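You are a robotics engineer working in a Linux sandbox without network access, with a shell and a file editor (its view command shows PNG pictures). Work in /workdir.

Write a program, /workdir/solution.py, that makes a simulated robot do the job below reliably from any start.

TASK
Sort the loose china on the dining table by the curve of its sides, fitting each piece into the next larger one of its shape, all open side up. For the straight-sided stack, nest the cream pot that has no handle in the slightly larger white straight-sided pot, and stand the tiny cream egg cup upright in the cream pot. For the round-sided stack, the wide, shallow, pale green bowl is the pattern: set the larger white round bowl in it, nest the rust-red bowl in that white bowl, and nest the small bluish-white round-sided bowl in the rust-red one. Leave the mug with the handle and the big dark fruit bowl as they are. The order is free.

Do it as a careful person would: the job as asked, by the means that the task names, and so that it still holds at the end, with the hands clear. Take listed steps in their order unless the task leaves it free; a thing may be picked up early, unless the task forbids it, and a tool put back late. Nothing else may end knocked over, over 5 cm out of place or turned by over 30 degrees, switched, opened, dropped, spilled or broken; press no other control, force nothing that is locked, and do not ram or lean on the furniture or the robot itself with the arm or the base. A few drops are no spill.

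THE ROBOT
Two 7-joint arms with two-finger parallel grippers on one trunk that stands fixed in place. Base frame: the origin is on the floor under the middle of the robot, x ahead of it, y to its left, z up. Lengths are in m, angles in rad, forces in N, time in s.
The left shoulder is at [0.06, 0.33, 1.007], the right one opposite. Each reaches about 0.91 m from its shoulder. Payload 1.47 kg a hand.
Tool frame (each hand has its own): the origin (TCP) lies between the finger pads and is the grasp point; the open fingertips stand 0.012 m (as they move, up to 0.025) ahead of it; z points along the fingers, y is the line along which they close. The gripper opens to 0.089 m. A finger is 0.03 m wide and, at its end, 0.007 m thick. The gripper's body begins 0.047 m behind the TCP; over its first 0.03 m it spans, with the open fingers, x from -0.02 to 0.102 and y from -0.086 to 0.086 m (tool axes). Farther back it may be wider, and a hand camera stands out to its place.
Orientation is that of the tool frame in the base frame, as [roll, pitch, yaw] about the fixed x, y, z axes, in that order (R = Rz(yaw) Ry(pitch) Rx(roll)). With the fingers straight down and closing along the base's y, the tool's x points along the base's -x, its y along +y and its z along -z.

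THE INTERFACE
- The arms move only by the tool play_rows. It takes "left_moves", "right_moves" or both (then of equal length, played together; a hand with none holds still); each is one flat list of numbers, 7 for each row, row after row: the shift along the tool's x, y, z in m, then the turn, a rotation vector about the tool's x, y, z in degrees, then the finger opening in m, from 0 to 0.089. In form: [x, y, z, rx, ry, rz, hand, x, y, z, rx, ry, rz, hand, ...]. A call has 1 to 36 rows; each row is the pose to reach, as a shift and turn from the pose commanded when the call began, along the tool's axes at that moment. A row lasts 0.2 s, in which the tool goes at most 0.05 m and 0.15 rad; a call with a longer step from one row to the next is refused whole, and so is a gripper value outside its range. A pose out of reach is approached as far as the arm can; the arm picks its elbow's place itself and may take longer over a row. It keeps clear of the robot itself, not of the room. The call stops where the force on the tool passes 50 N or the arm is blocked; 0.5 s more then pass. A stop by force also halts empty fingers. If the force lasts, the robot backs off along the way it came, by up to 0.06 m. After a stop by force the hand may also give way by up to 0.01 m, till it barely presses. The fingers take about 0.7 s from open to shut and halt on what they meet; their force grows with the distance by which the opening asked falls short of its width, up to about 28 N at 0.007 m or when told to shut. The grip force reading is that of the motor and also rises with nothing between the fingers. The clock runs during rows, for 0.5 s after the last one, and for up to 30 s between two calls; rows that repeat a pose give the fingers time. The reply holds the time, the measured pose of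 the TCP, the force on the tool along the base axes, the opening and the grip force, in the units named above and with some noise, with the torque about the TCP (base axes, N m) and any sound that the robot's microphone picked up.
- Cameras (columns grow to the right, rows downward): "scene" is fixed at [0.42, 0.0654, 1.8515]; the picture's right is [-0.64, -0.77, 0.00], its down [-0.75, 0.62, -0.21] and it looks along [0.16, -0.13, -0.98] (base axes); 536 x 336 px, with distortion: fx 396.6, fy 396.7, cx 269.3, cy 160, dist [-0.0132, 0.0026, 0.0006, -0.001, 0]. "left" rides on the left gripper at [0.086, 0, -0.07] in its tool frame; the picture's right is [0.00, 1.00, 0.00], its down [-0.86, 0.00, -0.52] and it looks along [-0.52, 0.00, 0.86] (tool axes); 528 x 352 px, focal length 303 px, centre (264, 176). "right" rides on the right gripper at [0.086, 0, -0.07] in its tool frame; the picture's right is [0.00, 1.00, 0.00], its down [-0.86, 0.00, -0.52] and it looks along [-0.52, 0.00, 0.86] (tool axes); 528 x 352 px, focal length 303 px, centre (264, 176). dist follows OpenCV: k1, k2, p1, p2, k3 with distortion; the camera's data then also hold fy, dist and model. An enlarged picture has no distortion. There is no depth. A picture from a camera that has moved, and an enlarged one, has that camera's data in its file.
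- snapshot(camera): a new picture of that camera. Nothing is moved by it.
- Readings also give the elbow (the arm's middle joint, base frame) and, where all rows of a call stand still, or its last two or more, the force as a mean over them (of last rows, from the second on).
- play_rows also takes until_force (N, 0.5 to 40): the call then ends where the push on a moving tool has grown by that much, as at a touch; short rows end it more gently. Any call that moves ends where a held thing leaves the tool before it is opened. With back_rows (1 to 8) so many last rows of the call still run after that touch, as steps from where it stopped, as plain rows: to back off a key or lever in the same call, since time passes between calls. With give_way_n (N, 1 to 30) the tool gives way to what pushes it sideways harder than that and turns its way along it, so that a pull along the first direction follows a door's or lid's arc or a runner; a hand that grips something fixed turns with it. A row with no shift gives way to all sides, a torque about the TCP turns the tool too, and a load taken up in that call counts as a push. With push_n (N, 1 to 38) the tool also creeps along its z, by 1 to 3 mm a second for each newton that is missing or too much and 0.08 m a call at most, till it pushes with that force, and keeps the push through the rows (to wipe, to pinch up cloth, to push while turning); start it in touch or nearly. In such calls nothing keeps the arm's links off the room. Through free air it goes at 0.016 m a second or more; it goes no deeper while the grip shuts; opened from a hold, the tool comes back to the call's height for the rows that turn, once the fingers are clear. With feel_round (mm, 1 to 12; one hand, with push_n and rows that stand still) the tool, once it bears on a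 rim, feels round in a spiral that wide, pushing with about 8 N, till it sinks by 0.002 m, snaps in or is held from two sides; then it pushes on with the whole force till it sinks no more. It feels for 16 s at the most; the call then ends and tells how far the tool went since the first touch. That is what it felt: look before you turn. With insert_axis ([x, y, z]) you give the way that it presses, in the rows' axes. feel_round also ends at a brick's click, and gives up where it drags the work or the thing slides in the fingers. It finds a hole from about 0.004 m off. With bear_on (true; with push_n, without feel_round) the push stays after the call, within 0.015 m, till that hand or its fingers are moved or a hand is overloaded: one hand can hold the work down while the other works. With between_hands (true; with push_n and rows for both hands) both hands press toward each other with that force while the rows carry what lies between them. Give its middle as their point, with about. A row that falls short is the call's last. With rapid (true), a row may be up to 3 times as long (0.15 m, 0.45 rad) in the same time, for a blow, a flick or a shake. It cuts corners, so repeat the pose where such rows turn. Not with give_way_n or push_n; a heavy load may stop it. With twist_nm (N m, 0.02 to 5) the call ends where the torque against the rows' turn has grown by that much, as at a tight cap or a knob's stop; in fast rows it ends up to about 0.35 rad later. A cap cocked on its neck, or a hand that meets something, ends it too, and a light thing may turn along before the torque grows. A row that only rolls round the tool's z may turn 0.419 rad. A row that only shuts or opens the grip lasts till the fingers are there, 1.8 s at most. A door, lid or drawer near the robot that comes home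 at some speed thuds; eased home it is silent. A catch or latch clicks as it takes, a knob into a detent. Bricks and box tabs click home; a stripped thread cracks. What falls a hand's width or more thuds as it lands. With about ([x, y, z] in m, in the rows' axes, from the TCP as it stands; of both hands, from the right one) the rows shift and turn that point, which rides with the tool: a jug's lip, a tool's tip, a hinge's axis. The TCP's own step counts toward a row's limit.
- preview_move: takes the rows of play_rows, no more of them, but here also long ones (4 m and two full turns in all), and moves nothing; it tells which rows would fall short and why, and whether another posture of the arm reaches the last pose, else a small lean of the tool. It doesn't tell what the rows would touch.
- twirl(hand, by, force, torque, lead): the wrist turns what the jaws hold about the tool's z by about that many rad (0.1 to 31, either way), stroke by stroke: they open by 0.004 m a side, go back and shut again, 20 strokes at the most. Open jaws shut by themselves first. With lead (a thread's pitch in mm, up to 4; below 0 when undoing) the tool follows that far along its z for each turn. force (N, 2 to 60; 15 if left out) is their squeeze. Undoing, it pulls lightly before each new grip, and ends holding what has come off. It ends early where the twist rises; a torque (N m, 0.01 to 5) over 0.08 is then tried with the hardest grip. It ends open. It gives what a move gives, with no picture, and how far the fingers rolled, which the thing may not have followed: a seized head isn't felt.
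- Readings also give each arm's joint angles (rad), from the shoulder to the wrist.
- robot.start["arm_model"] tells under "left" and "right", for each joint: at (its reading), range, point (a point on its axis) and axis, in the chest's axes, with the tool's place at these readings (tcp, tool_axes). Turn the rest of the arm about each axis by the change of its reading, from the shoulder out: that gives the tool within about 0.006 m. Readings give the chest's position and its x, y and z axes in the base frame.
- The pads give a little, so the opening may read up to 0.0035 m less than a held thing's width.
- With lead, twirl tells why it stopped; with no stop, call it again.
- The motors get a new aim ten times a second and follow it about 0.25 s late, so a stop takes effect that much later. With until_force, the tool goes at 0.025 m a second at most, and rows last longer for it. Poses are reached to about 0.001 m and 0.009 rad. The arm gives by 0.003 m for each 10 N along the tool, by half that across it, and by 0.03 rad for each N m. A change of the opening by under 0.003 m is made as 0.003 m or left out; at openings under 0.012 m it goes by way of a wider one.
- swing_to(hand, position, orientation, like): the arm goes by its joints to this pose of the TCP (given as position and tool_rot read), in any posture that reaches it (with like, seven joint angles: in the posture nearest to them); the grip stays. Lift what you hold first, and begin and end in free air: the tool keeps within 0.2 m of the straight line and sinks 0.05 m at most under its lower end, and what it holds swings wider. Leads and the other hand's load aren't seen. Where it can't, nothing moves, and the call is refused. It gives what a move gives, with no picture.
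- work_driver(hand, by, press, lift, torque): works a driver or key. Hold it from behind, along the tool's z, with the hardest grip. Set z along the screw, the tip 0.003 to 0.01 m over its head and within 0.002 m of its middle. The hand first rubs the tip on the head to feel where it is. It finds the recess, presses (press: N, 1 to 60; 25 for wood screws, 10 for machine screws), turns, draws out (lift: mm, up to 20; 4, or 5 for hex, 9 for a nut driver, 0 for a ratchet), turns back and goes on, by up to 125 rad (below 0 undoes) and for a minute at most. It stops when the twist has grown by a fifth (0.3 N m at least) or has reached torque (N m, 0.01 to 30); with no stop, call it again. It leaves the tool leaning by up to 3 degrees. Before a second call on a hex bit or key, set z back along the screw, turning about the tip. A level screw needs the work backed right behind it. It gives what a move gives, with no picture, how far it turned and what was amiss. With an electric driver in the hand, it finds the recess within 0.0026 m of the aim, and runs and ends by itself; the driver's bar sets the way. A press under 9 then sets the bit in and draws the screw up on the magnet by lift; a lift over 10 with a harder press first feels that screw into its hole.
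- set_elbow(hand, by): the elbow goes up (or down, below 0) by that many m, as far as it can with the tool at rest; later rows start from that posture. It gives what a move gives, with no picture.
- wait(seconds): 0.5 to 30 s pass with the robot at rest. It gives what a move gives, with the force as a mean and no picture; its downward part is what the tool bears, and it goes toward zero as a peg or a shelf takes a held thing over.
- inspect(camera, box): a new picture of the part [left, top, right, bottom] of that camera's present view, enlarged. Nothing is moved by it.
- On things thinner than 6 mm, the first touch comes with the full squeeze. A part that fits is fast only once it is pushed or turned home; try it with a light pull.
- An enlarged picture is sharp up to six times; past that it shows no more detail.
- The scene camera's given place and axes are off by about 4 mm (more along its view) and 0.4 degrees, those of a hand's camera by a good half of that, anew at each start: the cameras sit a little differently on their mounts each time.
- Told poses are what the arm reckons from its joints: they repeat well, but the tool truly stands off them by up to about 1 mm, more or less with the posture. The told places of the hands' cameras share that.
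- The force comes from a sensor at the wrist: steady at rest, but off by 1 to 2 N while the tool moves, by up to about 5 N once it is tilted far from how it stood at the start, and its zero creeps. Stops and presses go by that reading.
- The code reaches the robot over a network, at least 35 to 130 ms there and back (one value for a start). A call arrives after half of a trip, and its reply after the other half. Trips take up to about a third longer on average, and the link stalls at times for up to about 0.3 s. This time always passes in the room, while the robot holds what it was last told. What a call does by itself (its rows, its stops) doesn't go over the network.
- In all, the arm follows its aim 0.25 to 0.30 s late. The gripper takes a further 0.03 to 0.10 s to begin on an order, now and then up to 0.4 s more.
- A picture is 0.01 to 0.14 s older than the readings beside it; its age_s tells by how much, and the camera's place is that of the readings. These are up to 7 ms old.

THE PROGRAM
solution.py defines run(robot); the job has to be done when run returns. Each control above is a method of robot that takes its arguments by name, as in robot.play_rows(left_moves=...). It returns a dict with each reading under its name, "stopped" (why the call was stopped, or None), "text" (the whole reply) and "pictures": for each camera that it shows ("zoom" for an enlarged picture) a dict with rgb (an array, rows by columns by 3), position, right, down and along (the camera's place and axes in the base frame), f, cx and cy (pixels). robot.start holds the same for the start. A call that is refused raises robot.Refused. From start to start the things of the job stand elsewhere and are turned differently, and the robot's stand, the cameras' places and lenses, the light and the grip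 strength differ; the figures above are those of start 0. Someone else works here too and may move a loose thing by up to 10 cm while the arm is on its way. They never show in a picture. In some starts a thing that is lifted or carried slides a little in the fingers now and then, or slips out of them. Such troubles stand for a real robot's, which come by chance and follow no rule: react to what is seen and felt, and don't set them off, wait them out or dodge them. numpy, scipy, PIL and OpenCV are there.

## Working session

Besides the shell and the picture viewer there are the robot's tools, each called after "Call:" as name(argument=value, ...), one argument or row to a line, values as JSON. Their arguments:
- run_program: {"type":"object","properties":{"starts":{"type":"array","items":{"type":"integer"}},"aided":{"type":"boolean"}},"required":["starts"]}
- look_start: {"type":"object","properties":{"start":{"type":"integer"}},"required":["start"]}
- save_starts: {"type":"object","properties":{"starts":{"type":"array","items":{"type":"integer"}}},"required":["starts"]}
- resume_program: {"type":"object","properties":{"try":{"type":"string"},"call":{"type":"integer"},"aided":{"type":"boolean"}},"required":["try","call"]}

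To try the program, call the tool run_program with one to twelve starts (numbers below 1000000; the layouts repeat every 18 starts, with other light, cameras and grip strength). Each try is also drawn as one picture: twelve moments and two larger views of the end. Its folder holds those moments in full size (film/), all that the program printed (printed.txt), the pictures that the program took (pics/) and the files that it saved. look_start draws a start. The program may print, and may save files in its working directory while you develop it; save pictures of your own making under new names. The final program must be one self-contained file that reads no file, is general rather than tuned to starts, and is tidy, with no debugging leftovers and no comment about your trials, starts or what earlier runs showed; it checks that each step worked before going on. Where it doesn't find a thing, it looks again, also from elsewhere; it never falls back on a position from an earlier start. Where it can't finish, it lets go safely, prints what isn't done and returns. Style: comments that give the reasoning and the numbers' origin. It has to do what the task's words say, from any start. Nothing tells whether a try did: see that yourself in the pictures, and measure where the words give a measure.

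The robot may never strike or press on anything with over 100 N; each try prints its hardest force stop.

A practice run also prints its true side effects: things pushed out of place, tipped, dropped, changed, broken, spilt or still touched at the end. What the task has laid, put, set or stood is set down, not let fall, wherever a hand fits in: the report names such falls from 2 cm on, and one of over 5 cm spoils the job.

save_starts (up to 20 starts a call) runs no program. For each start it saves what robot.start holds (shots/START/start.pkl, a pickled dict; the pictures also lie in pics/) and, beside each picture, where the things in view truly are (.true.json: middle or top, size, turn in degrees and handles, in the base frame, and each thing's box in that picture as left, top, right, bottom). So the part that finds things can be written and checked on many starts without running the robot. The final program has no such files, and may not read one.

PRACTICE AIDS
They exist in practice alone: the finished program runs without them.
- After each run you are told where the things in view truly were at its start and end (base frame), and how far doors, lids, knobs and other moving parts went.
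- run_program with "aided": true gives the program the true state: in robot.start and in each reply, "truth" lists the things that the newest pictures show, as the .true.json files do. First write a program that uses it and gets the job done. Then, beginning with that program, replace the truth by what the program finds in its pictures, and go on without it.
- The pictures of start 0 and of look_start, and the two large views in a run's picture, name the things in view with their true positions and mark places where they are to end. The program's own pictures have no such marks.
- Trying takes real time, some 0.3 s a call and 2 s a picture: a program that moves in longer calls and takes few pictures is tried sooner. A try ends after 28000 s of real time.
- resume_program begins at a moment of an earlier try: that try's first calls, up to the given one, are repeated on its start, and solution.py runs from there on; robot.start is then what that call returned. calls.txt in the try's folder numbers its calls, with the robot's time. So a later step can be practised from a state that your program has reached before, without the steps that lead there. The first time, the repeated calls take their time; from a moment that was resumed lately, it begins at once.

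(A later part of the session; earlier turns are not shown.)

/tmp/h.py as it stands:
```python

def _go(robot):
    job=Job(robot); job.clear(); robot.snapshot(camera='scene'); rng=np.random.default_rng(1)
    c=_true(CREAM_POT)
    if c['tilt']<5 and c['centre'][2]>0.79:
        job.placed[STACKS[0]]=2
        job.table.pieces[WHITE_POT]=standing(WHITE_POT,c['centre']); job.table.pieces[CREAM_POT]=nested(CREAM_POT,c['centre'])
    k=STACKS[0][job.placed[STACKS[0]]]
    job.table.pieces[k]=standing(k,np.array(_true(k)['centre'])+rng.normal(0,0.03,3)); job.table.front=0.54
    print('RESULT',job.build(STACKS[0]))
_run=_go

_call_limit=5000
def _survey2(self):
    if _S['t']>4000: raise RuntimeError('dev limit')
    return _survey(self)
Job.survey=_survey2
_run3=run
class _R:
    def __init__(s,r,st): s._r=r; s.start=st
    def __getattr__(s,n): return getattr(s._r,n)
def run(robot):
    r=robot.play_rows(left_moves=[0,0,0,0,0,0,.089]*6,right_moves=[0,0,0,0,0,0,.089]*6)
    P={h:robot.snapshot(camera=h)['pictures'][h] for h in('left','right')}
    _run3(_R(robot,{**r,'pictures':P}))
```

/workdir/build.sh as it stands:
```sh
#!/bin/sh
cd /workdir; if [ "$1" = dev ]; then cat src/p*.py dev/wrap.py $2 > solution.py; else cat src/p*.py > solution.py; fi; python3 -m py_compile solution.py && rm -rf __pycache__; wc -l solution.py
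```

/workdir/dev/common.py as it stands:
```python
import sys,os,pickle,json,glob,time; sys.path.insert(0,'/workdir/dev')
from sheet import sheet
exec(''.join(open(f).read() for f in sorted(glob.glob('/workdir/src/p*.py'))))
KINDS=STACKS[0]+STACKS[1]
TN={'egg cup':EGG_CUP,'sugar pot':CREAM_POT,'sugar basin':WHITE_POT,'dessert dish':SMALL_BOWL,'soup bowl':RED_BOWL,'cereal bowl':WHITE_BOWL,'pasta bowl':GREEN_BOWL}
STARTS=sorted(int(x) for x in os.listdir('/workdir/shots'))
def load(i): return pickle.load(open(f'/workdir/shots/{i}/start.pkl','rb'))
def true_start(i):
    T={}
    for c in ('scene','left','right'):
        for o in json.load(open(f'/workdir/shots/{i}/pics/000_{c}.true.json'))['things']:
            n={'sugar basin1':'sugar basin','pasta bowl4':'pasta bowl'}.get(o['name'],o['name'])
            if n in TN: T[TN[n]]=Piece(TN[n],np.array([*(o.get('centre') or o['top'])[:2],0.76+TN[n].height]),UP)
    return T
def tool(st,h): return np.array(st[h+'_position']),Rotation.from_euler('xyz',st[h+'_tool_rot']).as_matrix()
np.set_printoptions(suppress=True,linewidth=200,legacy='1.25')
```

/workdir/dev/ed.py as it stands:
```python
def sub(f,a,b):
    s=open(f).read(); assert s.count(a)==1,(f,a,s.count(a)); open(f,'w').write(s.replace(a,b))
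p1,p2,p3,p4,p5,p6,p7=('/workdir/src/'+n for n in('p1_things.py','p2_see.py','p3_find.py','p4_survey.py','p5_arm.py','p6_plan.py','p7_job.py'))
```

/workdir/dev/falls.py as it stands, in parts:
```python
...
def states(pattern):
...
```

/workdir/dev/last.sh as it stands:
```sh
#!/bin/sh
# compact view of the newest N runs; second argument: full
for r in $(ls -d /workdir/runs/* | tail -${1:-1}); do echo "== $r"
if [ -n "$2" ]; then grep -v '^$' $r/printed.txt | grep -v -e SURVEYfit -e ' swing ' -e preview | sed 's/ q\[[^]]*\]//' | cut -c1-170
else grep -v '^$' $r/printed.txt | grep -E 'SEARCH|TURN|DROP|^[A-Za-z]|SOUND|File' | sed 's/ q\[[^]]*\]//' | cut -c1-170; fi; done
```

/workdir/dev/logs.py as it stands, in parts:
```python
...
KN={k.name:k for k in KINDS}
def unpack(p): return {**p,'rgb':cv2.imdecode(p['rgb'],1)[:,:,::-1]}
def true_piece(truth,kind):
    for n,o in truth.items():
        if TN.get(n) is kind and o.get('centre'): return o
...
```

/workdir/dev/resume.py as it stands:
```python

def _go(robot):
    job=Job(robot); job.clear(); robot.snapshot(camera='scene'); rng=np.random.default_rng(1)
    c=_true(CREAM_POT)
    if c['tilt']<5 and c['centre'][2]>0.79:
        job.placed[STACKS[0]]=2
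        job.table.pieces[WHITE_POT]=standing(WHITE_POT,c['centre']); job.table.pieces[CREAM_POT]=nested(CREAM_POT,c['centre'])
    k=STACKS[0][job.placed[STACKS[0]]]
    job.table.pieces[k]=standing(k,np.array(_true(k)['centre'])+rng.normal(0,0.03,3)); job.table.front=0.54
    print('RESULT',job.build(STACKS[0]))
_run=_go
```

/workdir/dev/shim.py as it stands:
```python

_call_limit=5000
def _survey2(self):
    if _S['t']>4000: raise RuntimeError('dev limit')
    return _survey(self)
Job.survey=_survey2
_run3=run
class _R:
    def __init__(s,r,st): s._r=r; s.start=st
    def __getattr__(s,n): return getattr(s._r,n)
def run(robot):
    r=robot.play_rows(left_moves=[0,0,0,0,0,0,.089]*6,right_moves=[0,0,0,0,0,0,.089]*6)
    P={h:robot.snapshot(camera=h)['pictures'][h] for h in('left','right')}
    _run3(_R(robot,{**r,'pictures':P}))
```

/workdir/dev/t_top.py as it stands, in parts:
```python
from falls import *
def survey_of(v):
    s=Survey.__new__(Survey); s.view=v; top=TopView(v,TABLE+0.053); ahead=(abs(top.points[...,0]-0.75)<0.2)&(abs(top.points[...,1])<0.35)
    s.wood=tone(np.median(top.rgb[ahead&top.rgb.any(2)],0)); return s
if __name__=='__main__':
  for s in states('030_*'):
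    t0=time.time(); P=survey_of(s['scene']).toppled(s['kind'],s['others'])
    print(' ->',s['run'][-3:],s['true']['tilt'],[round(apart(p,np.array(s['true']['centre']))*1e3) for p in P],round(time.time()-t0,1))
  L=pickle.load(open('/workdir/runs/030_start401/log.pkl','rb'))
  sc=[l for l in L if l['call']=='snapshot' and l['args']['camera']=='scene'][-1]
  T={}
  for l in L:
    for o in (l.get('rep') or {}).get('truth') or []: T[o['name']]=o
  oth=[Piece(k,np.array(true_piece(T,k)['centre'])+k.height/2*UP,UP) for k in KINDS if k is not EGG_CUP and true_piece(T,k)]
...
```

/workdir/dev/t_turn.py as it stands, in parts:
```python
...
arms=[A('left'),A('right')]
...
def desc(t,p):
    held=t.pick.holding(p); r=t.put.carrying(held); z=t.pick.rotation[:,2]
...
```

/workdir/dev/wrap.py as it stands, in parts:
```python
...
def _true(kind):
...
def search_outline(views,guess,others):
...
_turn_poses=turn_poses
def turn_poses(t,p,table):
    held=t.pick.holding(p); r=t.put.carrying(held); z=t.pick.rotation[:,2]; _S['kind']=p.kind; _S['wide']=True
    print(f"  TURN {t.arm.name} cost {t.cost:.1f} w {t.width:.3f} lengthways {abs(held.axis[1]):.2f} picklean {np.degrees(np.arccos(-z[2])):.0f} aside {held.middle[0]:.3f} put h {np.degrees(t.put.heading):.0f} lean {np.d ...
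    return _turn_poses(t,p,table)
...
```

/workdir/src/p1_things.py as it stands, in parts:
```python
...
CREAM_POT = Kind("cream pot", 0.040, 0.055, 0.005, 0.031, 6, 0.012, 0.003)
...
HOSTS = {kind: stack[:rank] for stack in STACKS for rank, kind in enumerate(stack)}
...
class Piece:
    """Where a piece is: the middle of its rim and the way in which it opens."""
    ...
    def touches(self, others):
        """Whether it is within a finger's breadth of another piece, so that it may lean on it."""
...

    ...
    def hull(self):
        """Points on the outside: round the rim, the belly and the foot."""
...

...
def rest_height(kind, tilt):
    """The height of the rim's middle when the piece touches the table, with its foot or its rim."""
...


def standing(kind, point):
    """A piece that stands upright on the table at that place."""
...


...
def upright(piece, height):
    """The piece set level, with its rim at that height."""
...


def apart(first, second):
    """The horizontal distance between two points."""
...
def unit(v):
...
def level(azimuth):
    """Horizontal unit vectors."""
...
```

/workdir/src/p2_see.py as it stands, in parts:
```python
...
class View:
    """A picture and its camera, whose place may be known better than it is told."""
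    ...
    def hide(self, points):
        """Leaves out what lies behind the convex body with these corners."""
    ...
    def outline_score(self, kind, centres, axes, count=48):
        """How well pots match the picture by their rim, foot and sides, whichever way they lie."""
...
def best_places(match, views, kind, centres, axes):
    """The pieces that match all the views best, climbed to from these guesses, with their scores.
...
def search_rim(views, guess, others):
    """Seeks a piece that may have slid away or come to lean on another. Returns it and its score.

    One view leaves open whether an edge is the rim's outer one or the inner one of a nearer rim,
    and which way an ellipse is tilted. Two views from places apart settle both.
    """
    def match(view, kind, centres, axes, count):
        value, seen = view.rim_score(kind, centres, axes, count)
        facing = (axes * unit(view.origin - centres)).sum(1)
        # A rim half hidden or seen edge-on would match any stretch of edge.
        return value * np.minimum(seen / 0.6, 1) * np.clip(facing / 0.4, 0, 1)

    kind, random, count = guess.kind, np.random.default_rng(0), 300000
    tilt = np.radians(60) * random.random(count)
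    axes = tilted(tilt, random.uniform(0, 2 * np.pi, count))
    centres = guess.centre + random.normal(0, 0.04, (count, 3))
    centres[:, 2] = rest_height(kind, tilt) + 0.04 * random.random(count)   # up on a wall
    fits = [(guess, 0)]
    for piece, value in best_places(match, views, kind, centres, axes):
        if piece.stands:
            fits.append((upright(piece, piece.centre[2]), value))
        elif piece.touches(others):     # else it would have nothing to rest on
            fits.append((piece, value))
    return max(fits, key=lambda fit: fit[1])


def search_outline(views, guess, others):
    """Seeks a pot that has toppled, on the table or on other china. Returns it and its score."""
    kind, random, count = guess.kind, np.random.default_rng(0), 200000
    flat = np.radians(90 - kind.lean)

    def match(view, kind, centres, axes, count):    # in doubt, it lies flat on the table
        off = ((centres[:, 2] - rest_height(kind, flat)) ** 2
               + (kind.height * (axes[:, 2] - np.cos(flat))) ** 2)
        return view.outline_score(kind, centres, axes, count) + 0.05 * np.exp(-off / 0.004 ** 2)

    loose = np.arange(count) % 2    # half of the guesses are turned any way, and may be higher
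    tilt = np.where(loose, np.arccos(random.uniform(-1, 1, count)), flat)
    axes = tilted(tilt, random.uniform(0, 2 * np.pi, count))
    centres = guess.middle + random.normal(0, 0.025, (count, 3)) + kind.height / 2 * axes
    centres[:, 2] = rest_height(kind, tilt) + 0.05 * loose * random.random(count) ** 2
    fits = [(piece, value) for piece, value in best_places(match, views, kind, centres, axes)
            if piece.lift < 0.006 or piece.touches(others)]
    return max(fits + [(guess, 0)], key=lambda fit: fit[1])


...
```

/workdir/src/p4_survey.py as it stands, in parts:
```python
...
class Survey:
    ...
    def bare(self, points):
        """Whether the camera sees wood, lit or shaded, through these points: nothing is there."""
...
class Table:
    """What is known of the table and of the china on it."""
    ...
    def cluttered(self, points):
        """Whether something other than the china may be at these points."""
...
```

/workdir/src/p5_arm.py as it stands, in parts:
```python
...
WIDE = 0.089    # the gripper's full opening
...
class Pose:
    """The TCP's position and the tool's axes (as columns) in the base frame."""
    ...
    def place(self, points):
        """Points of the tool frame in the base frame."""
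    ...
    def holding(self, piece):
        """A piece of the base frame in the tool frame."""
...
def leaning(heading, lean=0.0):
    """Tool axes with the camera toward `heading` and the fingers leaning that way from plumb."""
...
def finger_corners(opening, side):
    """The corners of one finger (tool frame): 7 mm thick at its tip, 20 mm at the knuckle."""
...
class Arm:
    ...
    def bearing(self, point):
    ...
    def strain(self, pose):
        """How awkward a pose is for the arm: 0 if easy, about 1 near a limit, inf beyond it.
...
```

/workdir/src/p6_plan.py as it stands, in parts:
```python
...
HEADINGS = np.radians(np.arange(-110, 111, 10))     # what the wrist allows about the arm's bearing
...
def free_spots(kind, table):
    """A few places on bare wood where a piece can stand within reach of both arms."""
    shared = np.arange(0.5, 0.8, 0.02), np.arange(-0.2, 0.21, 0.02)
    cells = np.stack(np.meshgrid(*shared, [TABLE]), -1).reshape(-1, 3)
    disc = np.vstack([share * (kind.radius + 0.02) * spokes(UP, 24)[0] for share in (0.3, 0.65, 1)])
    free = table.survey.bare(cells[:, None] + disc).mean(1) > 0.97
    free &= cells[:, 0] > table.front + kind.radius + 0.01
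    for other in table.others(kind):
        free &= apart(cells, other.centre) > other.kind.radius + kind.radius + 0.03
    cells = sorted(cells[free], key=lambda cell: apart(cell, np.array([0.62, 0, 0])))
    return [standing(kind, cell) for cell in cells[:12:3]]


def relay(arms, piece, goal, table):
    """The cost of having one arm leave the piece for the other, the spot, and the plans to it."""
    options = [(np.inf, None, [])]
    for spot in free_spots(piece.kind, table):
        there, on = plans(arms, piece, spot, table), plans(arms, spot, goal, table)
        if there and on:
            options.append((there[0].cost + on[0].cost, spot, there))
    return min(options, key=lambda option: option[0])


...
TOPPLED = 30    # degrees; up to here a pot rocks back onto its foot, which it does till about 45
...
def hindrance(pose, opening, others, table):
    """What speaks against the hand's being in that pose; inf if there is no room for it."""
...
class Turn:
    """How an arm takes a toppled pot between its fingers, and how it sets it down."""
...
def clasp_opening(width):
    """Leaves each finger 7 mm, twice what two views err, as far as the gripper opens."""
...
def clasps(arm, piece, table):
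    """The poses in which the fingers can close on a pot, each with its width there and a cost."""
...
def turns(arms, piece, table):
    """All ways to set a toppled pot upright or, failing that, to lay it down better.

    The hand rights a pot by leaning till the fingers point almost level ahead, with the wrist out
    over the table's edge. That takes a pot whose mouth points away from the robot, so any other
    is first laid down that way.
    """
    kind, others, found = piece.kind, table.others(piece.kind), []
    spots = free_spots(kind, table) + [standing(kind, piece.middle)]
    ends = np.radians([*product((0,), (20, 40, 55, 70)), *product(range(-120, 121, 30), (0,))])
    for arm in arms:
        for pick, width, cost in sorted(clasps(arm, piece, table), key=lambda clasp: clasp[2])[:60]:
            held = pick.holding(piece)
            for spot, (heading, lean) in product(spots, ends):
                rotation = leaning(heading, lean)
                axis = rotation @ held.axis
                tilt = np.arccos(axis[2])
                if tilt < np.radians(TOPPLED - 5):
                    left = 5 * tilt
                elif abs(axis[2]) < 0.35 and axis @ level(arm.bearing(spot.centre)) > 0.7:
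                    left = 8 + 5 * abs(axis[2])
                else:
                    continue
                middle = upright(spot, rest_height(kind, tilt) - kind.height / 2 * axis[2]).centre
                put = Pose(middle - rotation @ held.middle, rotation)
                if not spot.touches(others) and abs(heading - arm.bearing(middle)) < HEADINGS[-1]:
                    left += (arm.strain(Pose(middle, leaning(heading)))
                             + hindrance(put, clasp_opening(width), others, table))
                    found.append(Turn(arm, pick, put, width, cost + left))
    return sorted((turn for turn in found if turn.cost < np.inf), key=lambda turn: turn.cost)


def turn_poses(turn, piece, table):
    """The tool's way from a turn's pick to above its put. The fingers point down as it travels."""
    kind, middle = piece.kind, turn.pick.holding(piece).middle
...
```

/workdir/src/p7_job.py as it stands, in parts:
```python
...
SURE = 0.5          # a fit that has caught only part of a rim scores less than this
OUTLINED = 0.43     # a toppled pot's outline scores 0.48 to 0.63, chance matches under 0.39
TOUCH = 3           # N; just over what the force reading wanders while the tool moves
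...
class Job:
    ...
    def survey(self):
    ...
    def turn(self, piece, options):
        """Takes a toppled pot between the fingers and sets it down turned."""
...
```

Call:
resume_program(
  try="030_start401",
  call=87,
  aided=true,
)

```text
start 401: the program ran to its end; ended at 115 s after 6 calls; force stops 0; side effects: none; picture: runs/036_start401/film.png
truly, at the start (base frame, m): sugar pot middle [0.604, -0.084, 0.788], turned 19.0 degrees; sugar basin1 top [0.743, -0.072, 0.765], turned -167.0 degrees; egg cup middle [0.59, 0.035, 0.784], turned -152.0 degrees; counter sugar top [0.604, -0.084, 0.765], turned 19.0 degrees; cereal bowl middle [0.607, -0.228, 0.788], turned -176.0 degrees; pasta bowl4 top [0.81, 0.11, 0.767], turned 90.0 degrees; soup bowl middle [0.562, 0.186, 0.791], turned 176.0 degrees; cereal bowl4 top [0.607, -0.228, 0.767], turned -176.0 degrees; dessert dish middle [0.799, -0.217, 0.783], turned 160.0 degrees; soup bowl3 top [0.562, 0.186, 0.767], turned 176.0 degrees
truly, at the end (base frame, m): 
truly, parts that move: right dining table drawer slides from 0 (shut) to 605 (open) mm: 0 at the start, 0 to 0 on the way, 0 at the end; left dining table drawer slides from 0 (shut) to 605 (open) mm: 0 at the start, 0 to 0 on the way, 0 at the end
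   #1 t113.9 swing l 0r p[0.3803, 0.5794, 1.0301] F[-0.2, 0.3, 0.1] q[-2.3, 0.9, 2.1, 2.1, -0.7, 1.6, 0.6] op 0.0888 0.1 
   #2 t114.7 swing r 0r p[0.3802, -0.5807, 1.0299] F[0.0, 0.1, 0.4] q[-2.3, 0.9, 2.1, 2.1, -0.7, 1.6, 0.6] op 0.0888 0.1 
Traceback (most recent call last):
  File "solution.py", line 1598, in run
    try: _run(_Proxy(robot))
         ~~~~^^^^^^^^^^^^^^^
  File "solution.py", line 1635, in _go
    if c['tilt']<5 and c['centre'][2]>0.79:
       ~^^^^^^^^
TypeError: 'NoneType' object is not subscriptable
robot t 114.7 calls 3 cpu 1 real 5
```

Call:
resume_program(
  try="030_start405",
  call=73,
  aided=true,
)

```text
start 405: the program ran to its end; ended at 250 s after 110 calls; force stops 0; side effects: none; picture: runs/037_start405/film.png
truly, at the start (base frame, m): sugar pot middle [0.592, -0.082, 0.788], turned -116.0 degrees; sugar basin1 top [0.744, -0.079, 0.765], turned -92.0 degrees; egg cup middle [0.525, 0.019, 0.784], turned 10.0 degrees; counter sugar top [0.592, -0.082, 0.765], turned -116.0 degrees; cereal bowl middle [0.63, -0.23, 0.788], turned 90.0 degrees; pasta bowl4 top [0.81, 0.11, 0.767], turned 90.0 degrees; soup bowl middle [0.566, 0.189, 0.791], turned 2.0 degrees; cereal bowl4 top [0.63, -0.23, 0.767], turned 90.0 degrees; dessert dish middle [0.817, -0.255, 0.783], turned -37.0 degrees; soup bowl3 top [0.566, 0.189, 0.767], turned 2.0 degrees
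truly, at the end (base frame, m): sugar pot middle [0.744, -0.084, 0.793], turned 171.0 degrees; egg cup middle [0.748, -0.08, 0.794], turned -45.0 degrees; cereal bowl middle [0.63, -0.231, 0.788], turned 90.0 degrees; pasta bowl4 top [0.81, 0.11, 0.767], turned 90.0 degrees; soup bowl middle [0.566, 0.189, 0.791], turned 2.0 degrees; cereal bowl4 top [0.63, -0.231, 0.767], turned 90.0 degrees; dessert dish middle [0.817, -0.255, 0.783], turned -37.0 degrees; soup bowl3 top [0.566, 0.189, 0.767], turned 2.0 degrees; sugar basin middle [0.742, -0.082, 0.79], turned -94.0 degrees; pasta bowl middle [0.81, 0.11, 0.783], turned 90.0 degrees; pepper mill middle [1.01, -0.25, 0.85], turned 90.0 degrees; salt shaker middle [0.95, -0.33, 0.804], turned 90.0 degrees; orange middle [1.059, -0.014, 0.8]; fruit bowl middle [1.05, 0.0, 0.791], turned 90.0 degrees; napkin middle [0.679, -0.448, 0.761], its own corners [[0.818, -0.585, 0.761], [0.808, -0.31, 0.762], [0.541, -0.311, 0.766], [0.541, -0.589, 0.761]], 99% lying open; napkin middle [0.697, 0.452, 0.761], its own corners [[0.867, 0.32, 0.762], [0.833, 0.6, 0.764], [0.547, 0.574, 0.761], [0.58, 0.296, 0.761]], 100% lying open
truly, parts that move: right dining table drawer slides from 0 (shut) to 605 (open) mm: 0 at the start, 0 to 0 on the way, 0 at the end
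] true tilt 0
     SURVEYfit #104 small bluish-white bowl at [ 0.818 -0.255  0.808] moved [ 0.2 -0.7  1.8] tilt 0.8 score 0.66 seen 1.00 err [ 0.6 -0.   1.8] true tilt 0
   #106 t249.5 play_ r 22r p[0.7107, -0.0829, 0.9538] F[0.0, 0.2, -0.2] q[-0.3, 1.1, 1.4, 1.2, -1.2, 1.3, -1.1] op 0.0883 0.3 | [0.748, -0.08, 0.794] tilt 0 z [0.77, 0.818] 
     fit #107 egg cup at [ 0.747 -0.079  0.82 ] moved [-0.6 -0.1  1.2] tilt 0.5 score 0.80 seen 1.00 err [-0.6  1.2  2.4] true tilt 0
     fit #107 cream pot at [ 0.744 -0.083  0.821] moved [-3.2 -4.6  1. ] tilt 0.2 score 0.77 seen 1.00 err [0.2 0.7 0.5] true tilt 0
     fit #107 white pot at [ 0.742 -0.081  0.819] moved [-2.5  2.  -0.6] tilt 0.2 score 0.71 seen 1.00 err [-0.5  0.9 -0.6] true tilt 0
RESULT True
robot t 249.5 calls 107 cpu 28 real 419
```

Call:
resume_program(
  try="030_start406",
  call=72,
  aided=true,
)

```text
start 406: the program ran to its end; ended at 304 s after 105 calls; force stops 0; side effects: none; picture: runs/038_start406/film.png
truly, at the start (base frame, m): sugar pot middle [0.578, -0.012, 0.788], turned -23.0 degrees; sugar basin1 top [0.812, -0.059, 0.765], turned 45.0 degrees; egg cup middle [0.576, 0.123, 0.784], turned 180.0 degrees; counter sugar top [0.578, -0.012, 0.765], turned -23.0 degrees; cereal bowl middle [0.555, -0.18, 0.788], turned 90.0 degrees; pasta bowl4 top [0.81, 0.16, 0.767], turned 90.0 degrees; soup bowl middle [0.596, 0.24, 0.791], turned 94.0 degrees; cereal bowl4 top [0.555, -0.18, 0.767], turned 90.0 degrees; dessert dish middle [0.795, -0.21, 0.783], turned 16.0 degrees; soup bowl3 top [0.596, 0.24, 0.767], turned 94.0 degrees
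truly, at the end (base frame, m): sugar pot middle [0.807, -0.06, 0.793], turned -108.0 degrees; sugar basin1 top [0.809, -0.064, 0.765], turned 45.0 degrees; egg cup middle [0.811, -0.061, 0.794], turned 49.0 degrees; counter sugar top [0.807, -0.06, 0.77], turned -108.0 degrees; cereal bowl middle [0.555, -0.18, 0.788], turned 90.0 degrees; pasta bowl4 top [0.81, 0.16, 0.767], turned 90.0 degrees; soup bowl middle [0.596, 0.24, 0.791], turned 94.0 degrees; cereal bowl4 top [0.555, -0.18, 0.767], turned 90.0 degrees; dessert dish middle [0.795, -0.21, 0.783], turned 16.0 degrees; soup bowl3 top [0.596, 0.24, 0.767], turned 94.0 degrees; sugar basin middle [0.809, -0.064, 0.79], turned 45.0 degrees; pepper mill middle [1.01, -0.2, 0.85], turned 90.0 degrees; pasta bowl middle [0.81, 0.16, 0.783], turned 90.0 degrees; salt shaker middle [0.95, -0.28, 0.804], turned 90.0 degrees; fruit bowl middle [1.05, 0.05, 0.791], turned 90.0 degrees; napkin middle [0.679, -0.398, 0.761], its own corners [[0.818, -0.535, 0.761], [0.808, -0.26, 0.762], [0.541, -0.261, 0.766], [0.541, -0.539, 0.761]], 99% lying open
truly, parts that move: right dining table drawer slides from 0 (shut) to 605 (open) mm: 0 at the start, 0 to 0 on the way, 0 at the end; left dining table drawer slides from 0 (shut) to 605 (open) mm: 0 at the start, 0 to 0 on the way, 0 at the end
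  0.3] true tilt 0
     SURVEYfit #99 small bluish-white bowl at [ 0.795 -0.21   0.806] moved [-2.1 -0.4  0.2] tilt 0.2 score 0.68 seen 1.00 err [ 0.2 -0.   0.2] true tilt 0
   #101 t304.2 play_ r 18r p[0.7515, -0.0884, 0.9434] F[-0.4, -0.5, -0.1] q[-0.4, 0.9, 1.0, 1.4, -1.0, 0.8, 1.3] op 0.0887 0.1 | [0.811, -0.061, 0.794] tilt 0 z [0.77, 0.818] 
     fit #102 egg cup at [ 0.811 -0.061  0.82 ] moved [0.1 0.4 1.5] tilt 0.1 score 0.79 seen 1.00 err [0.3 0.2 2.4] true tilt 0
     fit #102 cream pot at [ 0.807 -0.059  0.821] moved [-3.9  2.1  0.8] tilt 0.2 score 0.73 seen 1.00 err [0.5 1.5 0.3] true tilt 0
     fit #102 white pot at [ 0.81  -0.063  0.82 ] moved [ 2.1 -4.7 -0.1] tilt 0.2 score 0.69 seen 1.00 err [ 0.6  0.7 -0.1] true tilt 0
RESULT True
robot t 304.2 calls 102 cpu 45 real 496
```

Call:
resume_program(
  try="030_start402",
  call=131,
  aided=true,
)

```text
start 402: the program ran to its end; ended at 485 s after 195 calls; force stops 0; side effects: none; picture: runs/039_start402/film.png
truly, at the start (base frame, m): sugar pot middle [0.575, -0.054, 0.788], turned 111.0 degrees; sugar basin1 top [0.748, -0.071, 0.765], turned -3.0 degrees; egg cup middle [0.54, 0.054, 0.784], turned 163.0 degrees; counter sugar top [0.575, -0.054, 0.765], turned 111.0 degrees; cereal bowl middle [0.569, -0.207, 0.788], turned -175.0 degrees; pasta bowl4 top [0.81, 0.11, 0.767], turned 90.0 degrees; soup bowl middle [0.596, 0.203, 0.791], turned 165.0 degrees; cereal bowl4 top [0.569, -0.207, 0.767], turned -175.0 degrees; dessert dish middle [0.827, -0.325, 0.784], turned -135.0 degrees; soup bowl3 top [0.596, 0.203, 0.767], turned 165.0 degrees
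truly, at the end (base frame, m): sugar pot middle [0.75, -0.076, 0.793], turned -68.0 degrees; sugar basin1 top [0.75, -0.072, 0.765], turned -2.0 degrees; egg cup middle [0.752, -0.073, 0.794], turned 100.0 degrees; counter sugar top [0.75, -0.076, 0.77], turned -68.0 degrees; cereal bowl middle [0.569, -0.207, 0.788], turned -175.0 degrees; pasta bowl4 top [0.81, 0.11, 0.767], turned 90.0 degrees; soup bowl middle [0.596, 0.203, 0.791], turned 165.0 degrees; cereal bowl4 top [0.569, -0.207, 0.767], turned -175.0 degrees; dessert dish middle [0.827, -0.325, 0.784], turned -135.0 degrees; soup bowl3 top [0.596, 0.203, 0.767], turned 165.0 degrees; sugar basin middle [0.75, -0.072, 0.79], turned -2.0 degrees; pasta bowl middle [0.81, 0.11, 0.783], turned 90.0 degrees; pepper mill middle [1.01, -0.25, 0.85], turned 90.0 degrees; salt shaker middle [0.95, -0.33, 0.804], turned 90.0 degrees; orange middle [1.059, -0.014, 0.8]; fruit bowl middle [1.05, 0.0, 0.791], turned 90.0 degrees
truly, parts that move: right dining table drawer slides from 0 (shut) to 605 (open) mm: 0 at the start, 0 to 0 on the way, 0 at the end; left dining table drawer slides from 0 (shut) to 605 (open) mm: 0 at the start, 0 to 0 on the way, 0 at the end
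ue tilt 0
     SURVEYfit #189 small bluish-white bowl at [ 0.826 -0.326  0.807] moved [ 1.1 -1.5  1.3] tilt 1.0 score 0.68 seen 1.00 err [-0.4 -1.   0.3] true tilt 1
   #191 t484.8 play_ r 22r p[0.7157, -0.0782, 0.9519] F[0.0, 0.1, -0.4] q[-0.3, 1.1, 1.4, 1.2, -1.2, 1.4, -1.1] op 0.0887 0.0 | [0.752, -0.073, 0.794] tilt 0 z [0.77, 0.818] 
     fit #192 egg cup at [ 0.752 -0.073  0.82 ] moved [ 0.6 -0.8  1.3] tilt 1.0 score 0.79 seen 1.00 err [ 0.5 -0.   2.3] true tilt 0
     fit #192 cream pot at [ 0.75  -0.077  0.821] moved [-2.2 -4.5  1. ] tilt 0.2 score 0.74 seen 1.00 err [ 0.2 -1.2  0.5] true tilt 0
     fit #192 white pot at [ 0.75  -0.072  0.82 ] moved [ 0.2  4.7 -0.3] tilt 0.1 score 0.68 seen 1.00 err [ 0.2 -0.4 -0.3] true tilt 0
RESULT True
robot t 484.8 calls 192 cpu 70 real 800
```

```bash
/workdir/dev/last.sh 4
```

```text
== /workdir/runs/036_start401
Traceback (most recent call last):
  File "solution.py", line 1598, in run
  File "solution.py", line 1635, in _go
TypeError: 'NoneType' object is not subscriptable
robot t 114.7 calls 3 cpu 1 real 5
== /workdir/runs/037_start405
     SEARCH #17 cream pot at [ 0.737 -0.07   0.83 ] moved [ 67.5 -32.   14.6] tilt 16.6 score 0.43 err [ 84.5 -11.6   1.2] true tilt 48 cpu 6
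     SEARCH outline #17 cream pot at [ 0.657 -0.062  0.801] tilt 50.6 az 177 score 0.51 err [-1.5  0.5 -1.3] true tilt 48
  TURN left cost 2.9 w 0.080 lengthways 0.00 picklean 36 aside -0.000 put h -30 lean 0 -> tilt 15 az 150 at [ 0.62  -0.     0.795]
The left arm turns the toppled cream pot.
The right arm sets the cream pot in the white pot.
The right arm sets the egg cup in the cream pot.
RESULT True
robot t 249.5 calls 107 cpu 28 real 419
== /workdir/runs/038_start406
     SEARCH #15 egg cup at [ 0.795 -0.027  0.848] moved [ -9.8 -93.3  40.3] tilt 76.6 score 0.45 err [  8.3 -90.6  60.8] true tilt 87 cpu 5
     SEARCH outline #15 egg cup at [0.797 0.039 0.781] tilt 83.3 az -20 score 0.46 err [ 3.2 -2.8 -0.7] true tilt 87
  TURN left cost 12.6 w 0.059 lengthways 0.95 picklean 24 aside 0.010 put h 60 lean 0 -> tilt 107 az -30 at [ 0.62 -0.02  0.79]
The left arm turns the toppled egg cup.
     SEARCH #45 egg cup at [ 0.636 -0.173  0.822] moved [  15.2 -152.8   14. ] tilt 22.7 score 0.29 err [  21.1 -151.4   17.8] true tilt 87 cpu 5
     SEARCH outline #45 egg cup at [ 0.625 -0.019  0.781] tilt 84.7 az -30 score 0.44 err [ 0.9 -0.3 -1.3] true tilt 87
  TURN left cost 2.7 w 0.048 lengthways 0.00 picklean 0 aside -0.000 put h 0 lean 70 -> tilt 15 az -0 at [0.64  0.02  0.788]
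The left arm turns the toppled egg cup.
The right arm sets the egg cup in the cream pot.
RESULT True
robot t 304.2 calls 102 cpu 45 real 496
== /workdir/runs/039_start402
     SEARCH #16 cream pot at [0.493 0.034 0.832] moved [-121.2   21.7   17.4] tilt 29.5 score 0.22 err [-111.6   59.8   12.4] true tilt 85 cpu 5
     SEARCH outline #16 cream pot at [ 0.605 -0.012  0.797] tilt 86.7 az 169 score 0.51 err [ 0.6 -0.5  1.1] true tilt 85
  TURN right cost 8.5 w 0.056 lengthways 1.00 picklean 12 aside -0.000 put h -30 lean 0 -> tilt 89 az 60 at [ 0.605 -0.012  0.8  ]
The right arm turns the toppled cream pot.
     SEARCH #46 cream pot at [ 0.744 -0.07   0.825] moved [138.6 -58.   10.3] tilt 10.9 score 0.44 err [150.4 -69.8   2.3] true tilt 84 cpu 5
     SEARCH outline #46 cream pot at [ 0.597 -0.004  0.796] tilt 84.3 az 63 score 0.52 err [0.6 1.3 0.1] true tilt 84
  TURN right cost 8.4 w 0.056 lengthways 1.00 picklean 12 aside 0.000 put h -30 lean 0 -> tilt 91 az 60 at [ 0.597 -0.004  0.8  ]
The right arm turns the toppled cream pot.
     SEARCH #75 cream pot at [ 0.744 -0.07   0.825] moved [147.  -66.6  10.2] tilt 11.3 score 0.43 err [145.3 -67.7   2.3] true tilt 84 cpu 5
     SEARCH outline #75 cream pot at [ 0.602 -0.005  0.796] tilt 84.0 az 59 score 0.49 err [1.5 2.2 0.3] true tilt 84
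  TURN right cost 8.3 w 0.055 lengthways 1.00 picklean 12 aside 0.000 put h -30 lean 0 -> tilt 90 az 60 at [ 0.602 -0.005  0.8  ]
The right arm turns the toppled cream pot.
     SEARCH #104 cream pot at [ 0.743 -0.071  0.826] moved [139.2 -66.1  10.7] tilt 10.3 score 0.43 err [128.3 -59.2   1.7] true tilt 84 cpu 5
     SEARCH outline #104 cream pot at [ 0.619 -0.013  0.797] tilt 84.2 az 58 score 0.52 err [1.  1.8 0.4] true tilt 84
  TURN left cost 3.4 w 0.080 lengthways 0.00 picklean 12 aside 0.000 put h 0 lean 70 -> tilt 2 az 0 at [ 0.619 -0.013  0.789]
The left arm turns the toppled cream pot.
The right arm sets the cream pot in the white pot.
The right arm sets the egg cup in the cream pot.
RESULT True
robot t 484.8 calls 192 cpu 70 real 800
```

```bash
cd /workdir; ls runs/036_start401/pics; cd dev; python3 - <<'E'
from logs import *
L=pickle.load(open('/workdir/runs/036_start401/log.pkl','rb'))
for l in L: print(l['call'],l['args'].get('camera'),[(o['name'],o.get('centre')) for o in l['rep'].get('truth') or []])
cv2.imwrite('sheet.png',cv2.resize(unpack(L[-1]['rep']['pictures']['scene'])['rgb'][:,:,::-1],None,fx=1.5,fy=1.5))
E
```

```text
107_left.json
107_left.png
108_right.json
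108_right.png
111_scene.json
111_scene.png
swing_to None []
swing_to None []
snapshot scene []
```

View /workdir/dev/sheet.png

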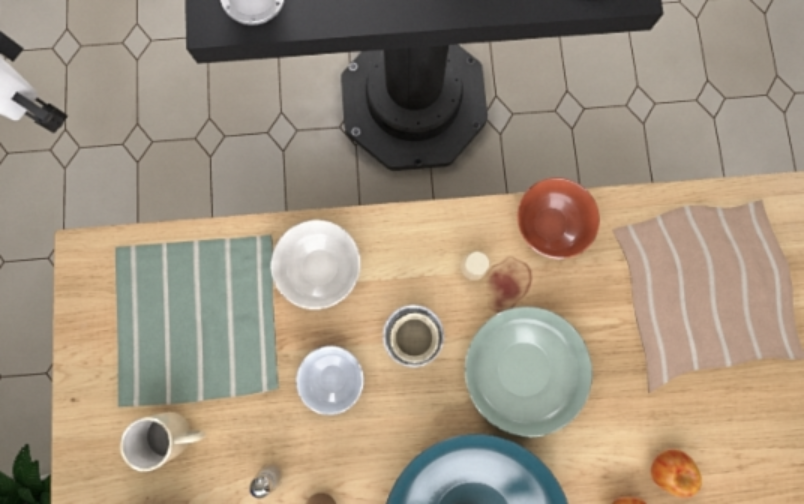

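```bash
cd /workdir/dev; cat > pairs.py <<'E'
from falls import *
def pairs(pattern):
    """view pairs of logged searches"""
    out=[]
    for run in sorted(glob.glob('/workdir/runs/'+pattern)):
        if not os.path.exists(run+'/log.pkl'): continue
        st={}; shots=[]; last=-1
        for l in pickle.load(open(run+'/log.pkl','rb')):
            if 'rep' in l:
                st.update({a:b for a,b in l['rep'].items() if a!='pictures'})
                if l['call']=='snapshot' and l['args']['camera']!='scene':
                    c=l['args']['camera']; shots.append((l['rep']['pictures'][c],Pose(*tool(st,c))))
            if l['call']=='search' and 'others' in l and l['n']!=last:
                last=l['n']; out.append(dict(run=run.split('/')[-1],n=l['n'],kind=KN[l['kind']],guess=Piece(KN[l['kind']],*l['guess']),shots=shots[-2:],origins=l['origins'],
                    others=[Piece(KN[n],c,a) for n,c,a in l['others']],true=true_piece(l['truth'],KN[l['kind']])))
    return out
def views_of(s,kind=None,hide=()):
    kind=kind or s['kind']; V=[]
    for (pic,pose),o in zip(s['shots'],s['origins']):
        v=View(unpack(pic),o)
        for side in(1,-1): v.hide(pose.place(finger_corners(WIDE,side)))
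        for q in s['others']:
            if q.kind not in HOSTS[kind]: v.hide(q.hull())
        for h in hide: v.hide(h)
        V.append(v)
    return V
def ball(c,r): return np.array(c)+r*unit(np.random.default_rng(0).normal(size=(200,3)))
E
cat > t_neg.py <<'E'
from pairs import *
from multiprocessing import Pool
S=[s for s in pairs('03[4-9]_*') if s['true'] and s['true']['tilt']>30]
for s in states('030_*'): S.append(dict(run=s['run'][-12:],n=0,kind=s['kind'],true=s['true'],others=s['others'],V=s['views'],guess=standing(s['kind'],s['true']['centre'])))
def one(i):
    s=S[i]; k=s['kind']; c=np.array(s['true']['centre'])
    V=s.get('V') or views_of(s)
    for v in V:
        for o in s['others']:
            if o.kind not in HOSTS[k]: v.hide(o.hull())
    p,sc=search_outline(V,s['guess'],s['others'])
    each=[v.outline_score(k,p.centre[None],p.axis[None])[0] for v in V]
    for v in V: v.hide(ball(c,np.hypot(k.radius,k.height/2)))
    g=standing(k,c+0.07*level(np.float64(i)))
    q,neg=search_outline(V,g,s['others'])
    return f"{s['run']} {s['n']} {k.name} true {s['true']['tilt']} pos {sc:.2f} {np.round(each,2)} tilt {p.tilt:.0f} err {np.linalg.norm(p.middle-c)*1e3:.0f} | neg {neg:.2f} tilt {q.tilt:.0f} lift {q.lift*1e3:.0f} near {min((round(apart(o.centre,q.middle)*1e3),o.kind.name) for o in s['others'])}"
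if __name__=='__main__':
    cv2.setNumThreads(0)
    with Pool(2) as P:
        for t in P.imap(one,range(len(S))): print(t,flush=True)
E
OMP_NUM_THREADS=1 OPENBLAS_NUM_THREADS=1 timeout 560 python3 t_neg.py
```

```text
034_start308 16 egg cup true 87 pos 0.46 [0.36 0.5 ] tilt 86 err 2 | neg 0.25 tilt 102 lift 7 near (108, 'white pot')
037_start405 17 cream pot true 48 pos 0.51 [0.51 0.51] tilt 51 err 2 | neg 0.30 tilt 147 lift 11 near (5, 'white pot')
038_start406 15 egg cup true 87 pos 0.46 [0.43 0.41] tilt 83 err 4 | neg 0.29 tilt 86 lift 0 near (89, 'pale green bowl')
038_start406 45 egg cup true 87 pos 0.44 [0.39 0.4 ] tilt 85 err 2 | neg 0.32 tilt 88 lift 1 near (164, 'white bowl')
039_start402 16 cream pot true 85 pos 0.51 [0.48 0.49] tilt 87 err 1 | neg 0.31 tilt 67 lift 3 near (103, 'egg cup')
039_start402 46 cream pot true 84 pos 0.52 [0.47 0.47] tilt 84 err 1 | neg 0.26 tilt 85 lift -0 near (87, 'egg cup')
039_start402 75 cream pot true 84 pos 0.49 [0.44 0.44] tilt 84 err 3 | neg 0.31 tilt 9 lift 7 near (10, 'white pot')
039_start402 104 cream pot true 84 pos 0.52 [0.48 0.46] tilt 84 err 2 | neg 0.24 tilt 83 lift 0 near (109, 'rust-red bowl')
030_start400 0 egg cup true 11 pos 0.56 [0.55 0.57] tilt 11 err 2 | neg 0.40 tilt 139 lift 38 near (14, 'white pot')
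030_start402 0 cream pot true 85 pos 0.53 [0.47 0.55] tilt 87 err 2 | neg 0.32 tilt 91 lift 81 near (54, 'egg cup')
030_start403 0 egg cup true 87 pos 0.54 [0.49 0.5 ] tilt 86 err 1 | neg 0.21 tilt 86 lift 1 near (111, 'white bowl')
030_start404 0 cream pot true 85 pos 0.55 [0.51 0.51] tilt 83 err 2 | neg 0.22 tilt 84 lift 0 near (78, 'white pot')
030_start405 0 cream pot true 48 pos 0.51 [0.5  0.53] tilt 51 err 2 | neg 0.34 tilt 113 lift 1 near (4, 'white pot')
030_start406 0 egg cup true 87 pos 0.48 [0.43 0.45] tilt 85 err 3 | neg 0.29 tilt 91 lift 29 near (62, 'cream pot')
030_start407 0 egg cup true 87 pos 0.59 [0.55 0.55] tilt 87 err 3 | neg 0.26 tilt 86 lift 0 near (129, 'rust-red bowl')
030_start408 0 egg cup true 87 pos 0.59 [0.55 0.55] tilt 88 err 2 | neg 0.29 tilt 79 lift -5 near (204, 'rust-red bowl')
030_start409 0 egg cup true 87 pos 0.58 [0.54 0.55] tilt 88 err 1 | neg 0.19 tilt 85 lift -0 near (157, 'pale green bowl')
030_start410 0 egg cup true 87 pos 0.61 [0.57 0.57] tilt 85 err 1 | neg 0.43 tilt 42 lift 37 near (15, 'white pot')
030_start411 0 egg cup true 86 pos 0.50 [0.51 0.43] tilt 88 err 1 | neg 0.39 tilt 26 lift 19 near (12, 'white pot')
```

```bash
cd /workdir; python3 - <<'E'
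exec(open('/workdir/dev/ed.py').read())
sub(p2,'''    fits = [(piece, value) for piece, value in best_places(match, views, kind, centres, axes)
            if piece.lift < 0.006 or piece.touches(others)]
    return max(fits + [(guess, 0)], key=lambda fit: fit[1])
''','''    fits = [(guess, 0)]
    for piece, value in best_places(match, views, kind, centres, axes):
        if piece.lift < 0.006:
            fits.append((piece, value))
        elif piece.touches(others):     # whose rims match a part of any outline by chance
            fits.append((piece, value - 0.07))
    return max(fits, key=lambda fit: fit[1])
''')
sub(p7,"OUTLINED = 0.43     # a toppled pot's outline scores 0.48 to 0.63, chance matches under 0.39","OUTLINED = 0.39     # a toppled pot's outline scores 0.44 to 0.6, a chance match up to 0.36")
sub(p6,'''"""A few places on bare wood where a piece can stand within reach of both arms."""''','''"""Places on bare wood where a piece can stand within reach of both arms, the nearest first."""''')
sub(p6,"    free = table.survey.bare(cells[:, None] + disc).mean(1) > 0.97\n","    free = table.cluttered(cells[:, None] + disc).mean(1) < 0.03\n")
sub(p6,"for cell in cells[:12:3]]","for cell in cells]")
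sub(p6,"    for spot in free_spots(piece.kind, table):\n","    for spot in free_spots(piece.kind, table)[:12:3]:\n")
s=open(p6).read(); a=s.index("    kind, others, found = piece.kind, table.others(piece.kind), []\n"); b=s.index("def turn_poses(")
s=s[:a]+'''    kind, others, found = piece.kind, table.others(piece.kind), []
    spots = free_spots(kind, table)[:24:4] + [standing(kind, piece.middle)]
    spots = [spot for spot in spots if not spot.touches(others)]
    ends = [*product((-30, 0, 30), (20, 40, 55, 70)), *product(range(-120, 121, 30), (0,))]
    ends = [(heading, leaning(heading, lean)) for heading, lean in np.radians(ends)]
    for arm in arms:
        for pick, width, cost in sorted(clasps(arm, piece, table), key=lambda clasp: clasp[2])[:50]:
            held = pick.holding(piece)
            for spot, (heading, rotation) in product(spots, ends):
                axis = rotation @ held.axis
                tilt = np.arccos(axis[2])
                if tilt < np.radians(TOPPLED - 5):
                    outcome = 5 * tilt
                elif abs(axis[2]) < 0.35 and axis[0] > 0.45:    # the second turn costs about 5
                    outcome = 10 + 5 * abs(axis[2]) - 2 * axis[0]
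                else:
                    continue
                middle = upright(spot, rest_height(kind, tilt) - kind.height / 2 * axis[2]).centre
                put = Pose(middle - rotation @ held.middle, rotation)
                if abs(heading - arm.bearing(middle)) < HEADINGS[-1]:
                    cost_there = (arm.strain(Pose(middle, leaning(heading))) + 0.5 * abs(heading)
                                  + hindrance(put, clasp_opening(width), others, table))
                    found.append(Turn(arm, pick, put, width, cost + cost_there + outcome))
    return sorted((turn for turn in found if turn.cost < np.inf), key=lambda turn: turn.cost)


'''+s[b:]
open(p6,'w').write(s)
sub('/workdir/dev/resume.py',"    c=_true(CREAM_POT)\n","""    if not _true(CREAM_POT): _S['truth'].update({'sugar pot':dict(name='sugar pot',centre=[0.743,-0.072,0.793],tilt=0,foot_top_z=[0,0]),'egg cup':dict(name='egg cup',centre=[0.618,0.054,0.784],tilt=180,foot_top_z=[0,0])})
    c=_true(CREAM_POT)
""")
E
cd dev; cat > /tmp/t.py <<'E'
import sys; sys.path.insert(0,'/workdir/dev')
exec(open('/workdir/dev/t_turn.py').read())
print('--- 039')
L=pickle.load(open('/workdir/runs/039_start402/log.pkl','rb'))
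for l in L:
    if l['call']=='snapshot' and l['args']['camera']=='scene': sc=l['rep']['pictures']['scene']
    if l.get('what')=='outline':
        k=KN[l['kind']]; p=Piece(k,*l['fit']); T=Table(); T.survey=survey_of(View(unpack(sc))); T.pieces={KN[n]:Piece(KN[n],c,a) for n,c,a in l['others']}; T.pieces[k]=p; T.front=0.54
        t0=time.time(); o=turns(arms,p,T); print(len(free_spots(k,T)),len(o),desc(o[0],p),round(time.time()-t0,1))
E
python3 /tmp/t.py
```

```text
400 egg cup tilt 11 az -167 [0.671 0.059 0.789] spots 37
    1416 left cost 1.3 w 0.048 picklean 12 aside 0.010 put h 0 lean 0 -> tilt 2 az 0 at [0.62 0.06 0.78] 1.8
402 cream pot tilt 87 az 169 [ 0.605 -0.012  0.798] spots 12
    1018 right cost 9.1 w 0.056 picklean 12 aside -0.000 put h -60 lean 0 -> tilt 89 az 30 at [ 0.64 -0.02  0.8 ] 1.2
    1429 left cost 1.8 w 0.080 picklean 24 aside 0.000 put h 0 lean 70 -> tilt 2 az 0 at [ 0.62 -0.    0.79] 1.5
403 egg cup tilt 86 az 62 [ 0.712 -0.038  0.783] spots 47
    3867 right cost 3.1 w 0.048 picklean 12 aside -0.000 put h -30 lean 70 -> tilt 20 az -30 at [ 0.62 -0.    0.79] 3.4
404 cream pot tilt 83 az -74 [ 0.763 -0.254  0.796] spots 6
    581 right cost 3.7 w 0.080 picklean 12 aside -0.010 put h -30 lean 70 -> tilt 4 az -30 at [ 0.68 -0.14  0.79] 0.9
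405 cream pot tilt 51 az 177 [ 0.658 -0.063  0.8  ] spots 15
    112 left cost 3.1 w 0.080 picklean 36 aside -0.000 put h 0 lean 0 -> tilt 15 az 180 at [ 0.62 -0.    0.8 ] 0.4
406 egg cup tilt 85 az -22 [0.796 0.039 0.782] spots 56
    369 left cost 13.7 w 0.058 picklean 24 aside 0.000 put h -60 lean 0 -> tilt 106 az 30 at [ 0.64 -0.    0.79] 0.7
    4963 right cost 2.8 w 0.048 picklean 0 aside 0.000 put h 0 lean 70 -> tilt 16 az -0 at [ 0.64 -0.    0.79] 3.8
407 egg cup tilt 87 az 78 [0.718 0.094 0.781] spots 0
    174 left cost 4.3 w 0.048 picklean 12 aside -0.000 put h 0 lean 70 -> tilt 6 az 0 at [0.72 0.09 0.79] 0.8
408 egg cup tilt 88 az -122 [ 0.682 -0.102  0.784] spots 44
    2598 left cost 6.3 w 0.048 picklean 12 aside 0.000 put h 0 lean 70 -> tilt 19 az 0 at [ 0.62 -0.06  0.79] 2.6
409 egg cup tilt 88 az 95 [ 0.683 -0.014  0.783] spots 50
    3265 right cost 3.2 w 0.048 picklean 12 aside -0.000 put h 0 lean 70 -> tilt 11 az 0 at [ 0.64 -0.    0.79] 2.8
410 egg cup tilt 85 az 81 [ 0.78  -0.06   0.782] spots 31
    643 right cost 4.8 w 0.048 picklean 24 aside -0.000 put h 0 lean 70 -> tilt 15 az 0 at [ 0.66 -0.08  0.79] 1.0
411 egg cup tilt 88 az 20 [0.775 0.079 0.782] spots 20
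    299 left cost 13.4 w 0.052 picklean 24 aside -0.010 put h -90 lean 0 -> tilt 96 az 0 at [0.62 0.08 0.79] 0.6
    4196 left cost 2.8 w 0.048 picklean 0 aside 0.000 put h -30 lean 70 -> tilt 16 az -30 at [0.64 0.04 0.79] 3.5
--- 039
14 979 left cost 9.2 w 0.056 picklean 12 aside 0.000 put h 60 lean 0 -> tilt 91 az -30 at [ 0.64 -0.02  0.8 ] 1.4
14 2110 right cost 5.0 w 0.080 picklean 12 aside 0.010 put h 0 lean 70 -> tilt 15 az -0 at [ 0.62 -0.    0.79] 2.6
12 2303 right cost 3.4 w 0.080 picklean 12 aside 0.000 put h 0 lean 70 -> tilt 14 az 0 at [ 0.62 -0.    0.79] 2.3
11 2288 left cost 1.5 w 0.080 picklean 12 aside 0.000 put h 0 lean 70 -> tilt 2 az 0 at [ 0.62 -0.    0.79] 2.3
```

```bash
cd /workdir; cat dev/resume.py dev/shim.py > /tmp/h.py; ./build.sh dev /tmp/h.py; cd dev; cat > /tmp/t.py <<'E'
import sys; sys.path.insert(0,'/workdir/dev')
from falls import *
from t_top import survey_of
s=states('030_start407')[0]; S=survey_of(s['scene']); print(S.wood,[(o.kind.name,np.round(o.centre,2).tolist()) for o in s['others']])
cv2.imwrite('sheet.png',cv2.resize(np.uint8(s['scene'].rgb[:,:,::-1]),None,fx=1.5,fy=1.5))
E
python3 /tmp/t.py
```

```text
1661 solution.py
[ 5.1841726   0.04054976 -0.10490561] [('white bowl', [0.63, -0.13, 0.82]), ('white pot', [0.78, -0.01, 0.82]), ('small bluish-white bowl', [0.79, -0.14, 0.81]), ('cream pot', [0.78, -0.01, 0.82]), ('rust-red bowl', [0.61, 0.31, 0.82]), ('pale green bowl', [0.81, 0.21, 0.81])]
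```

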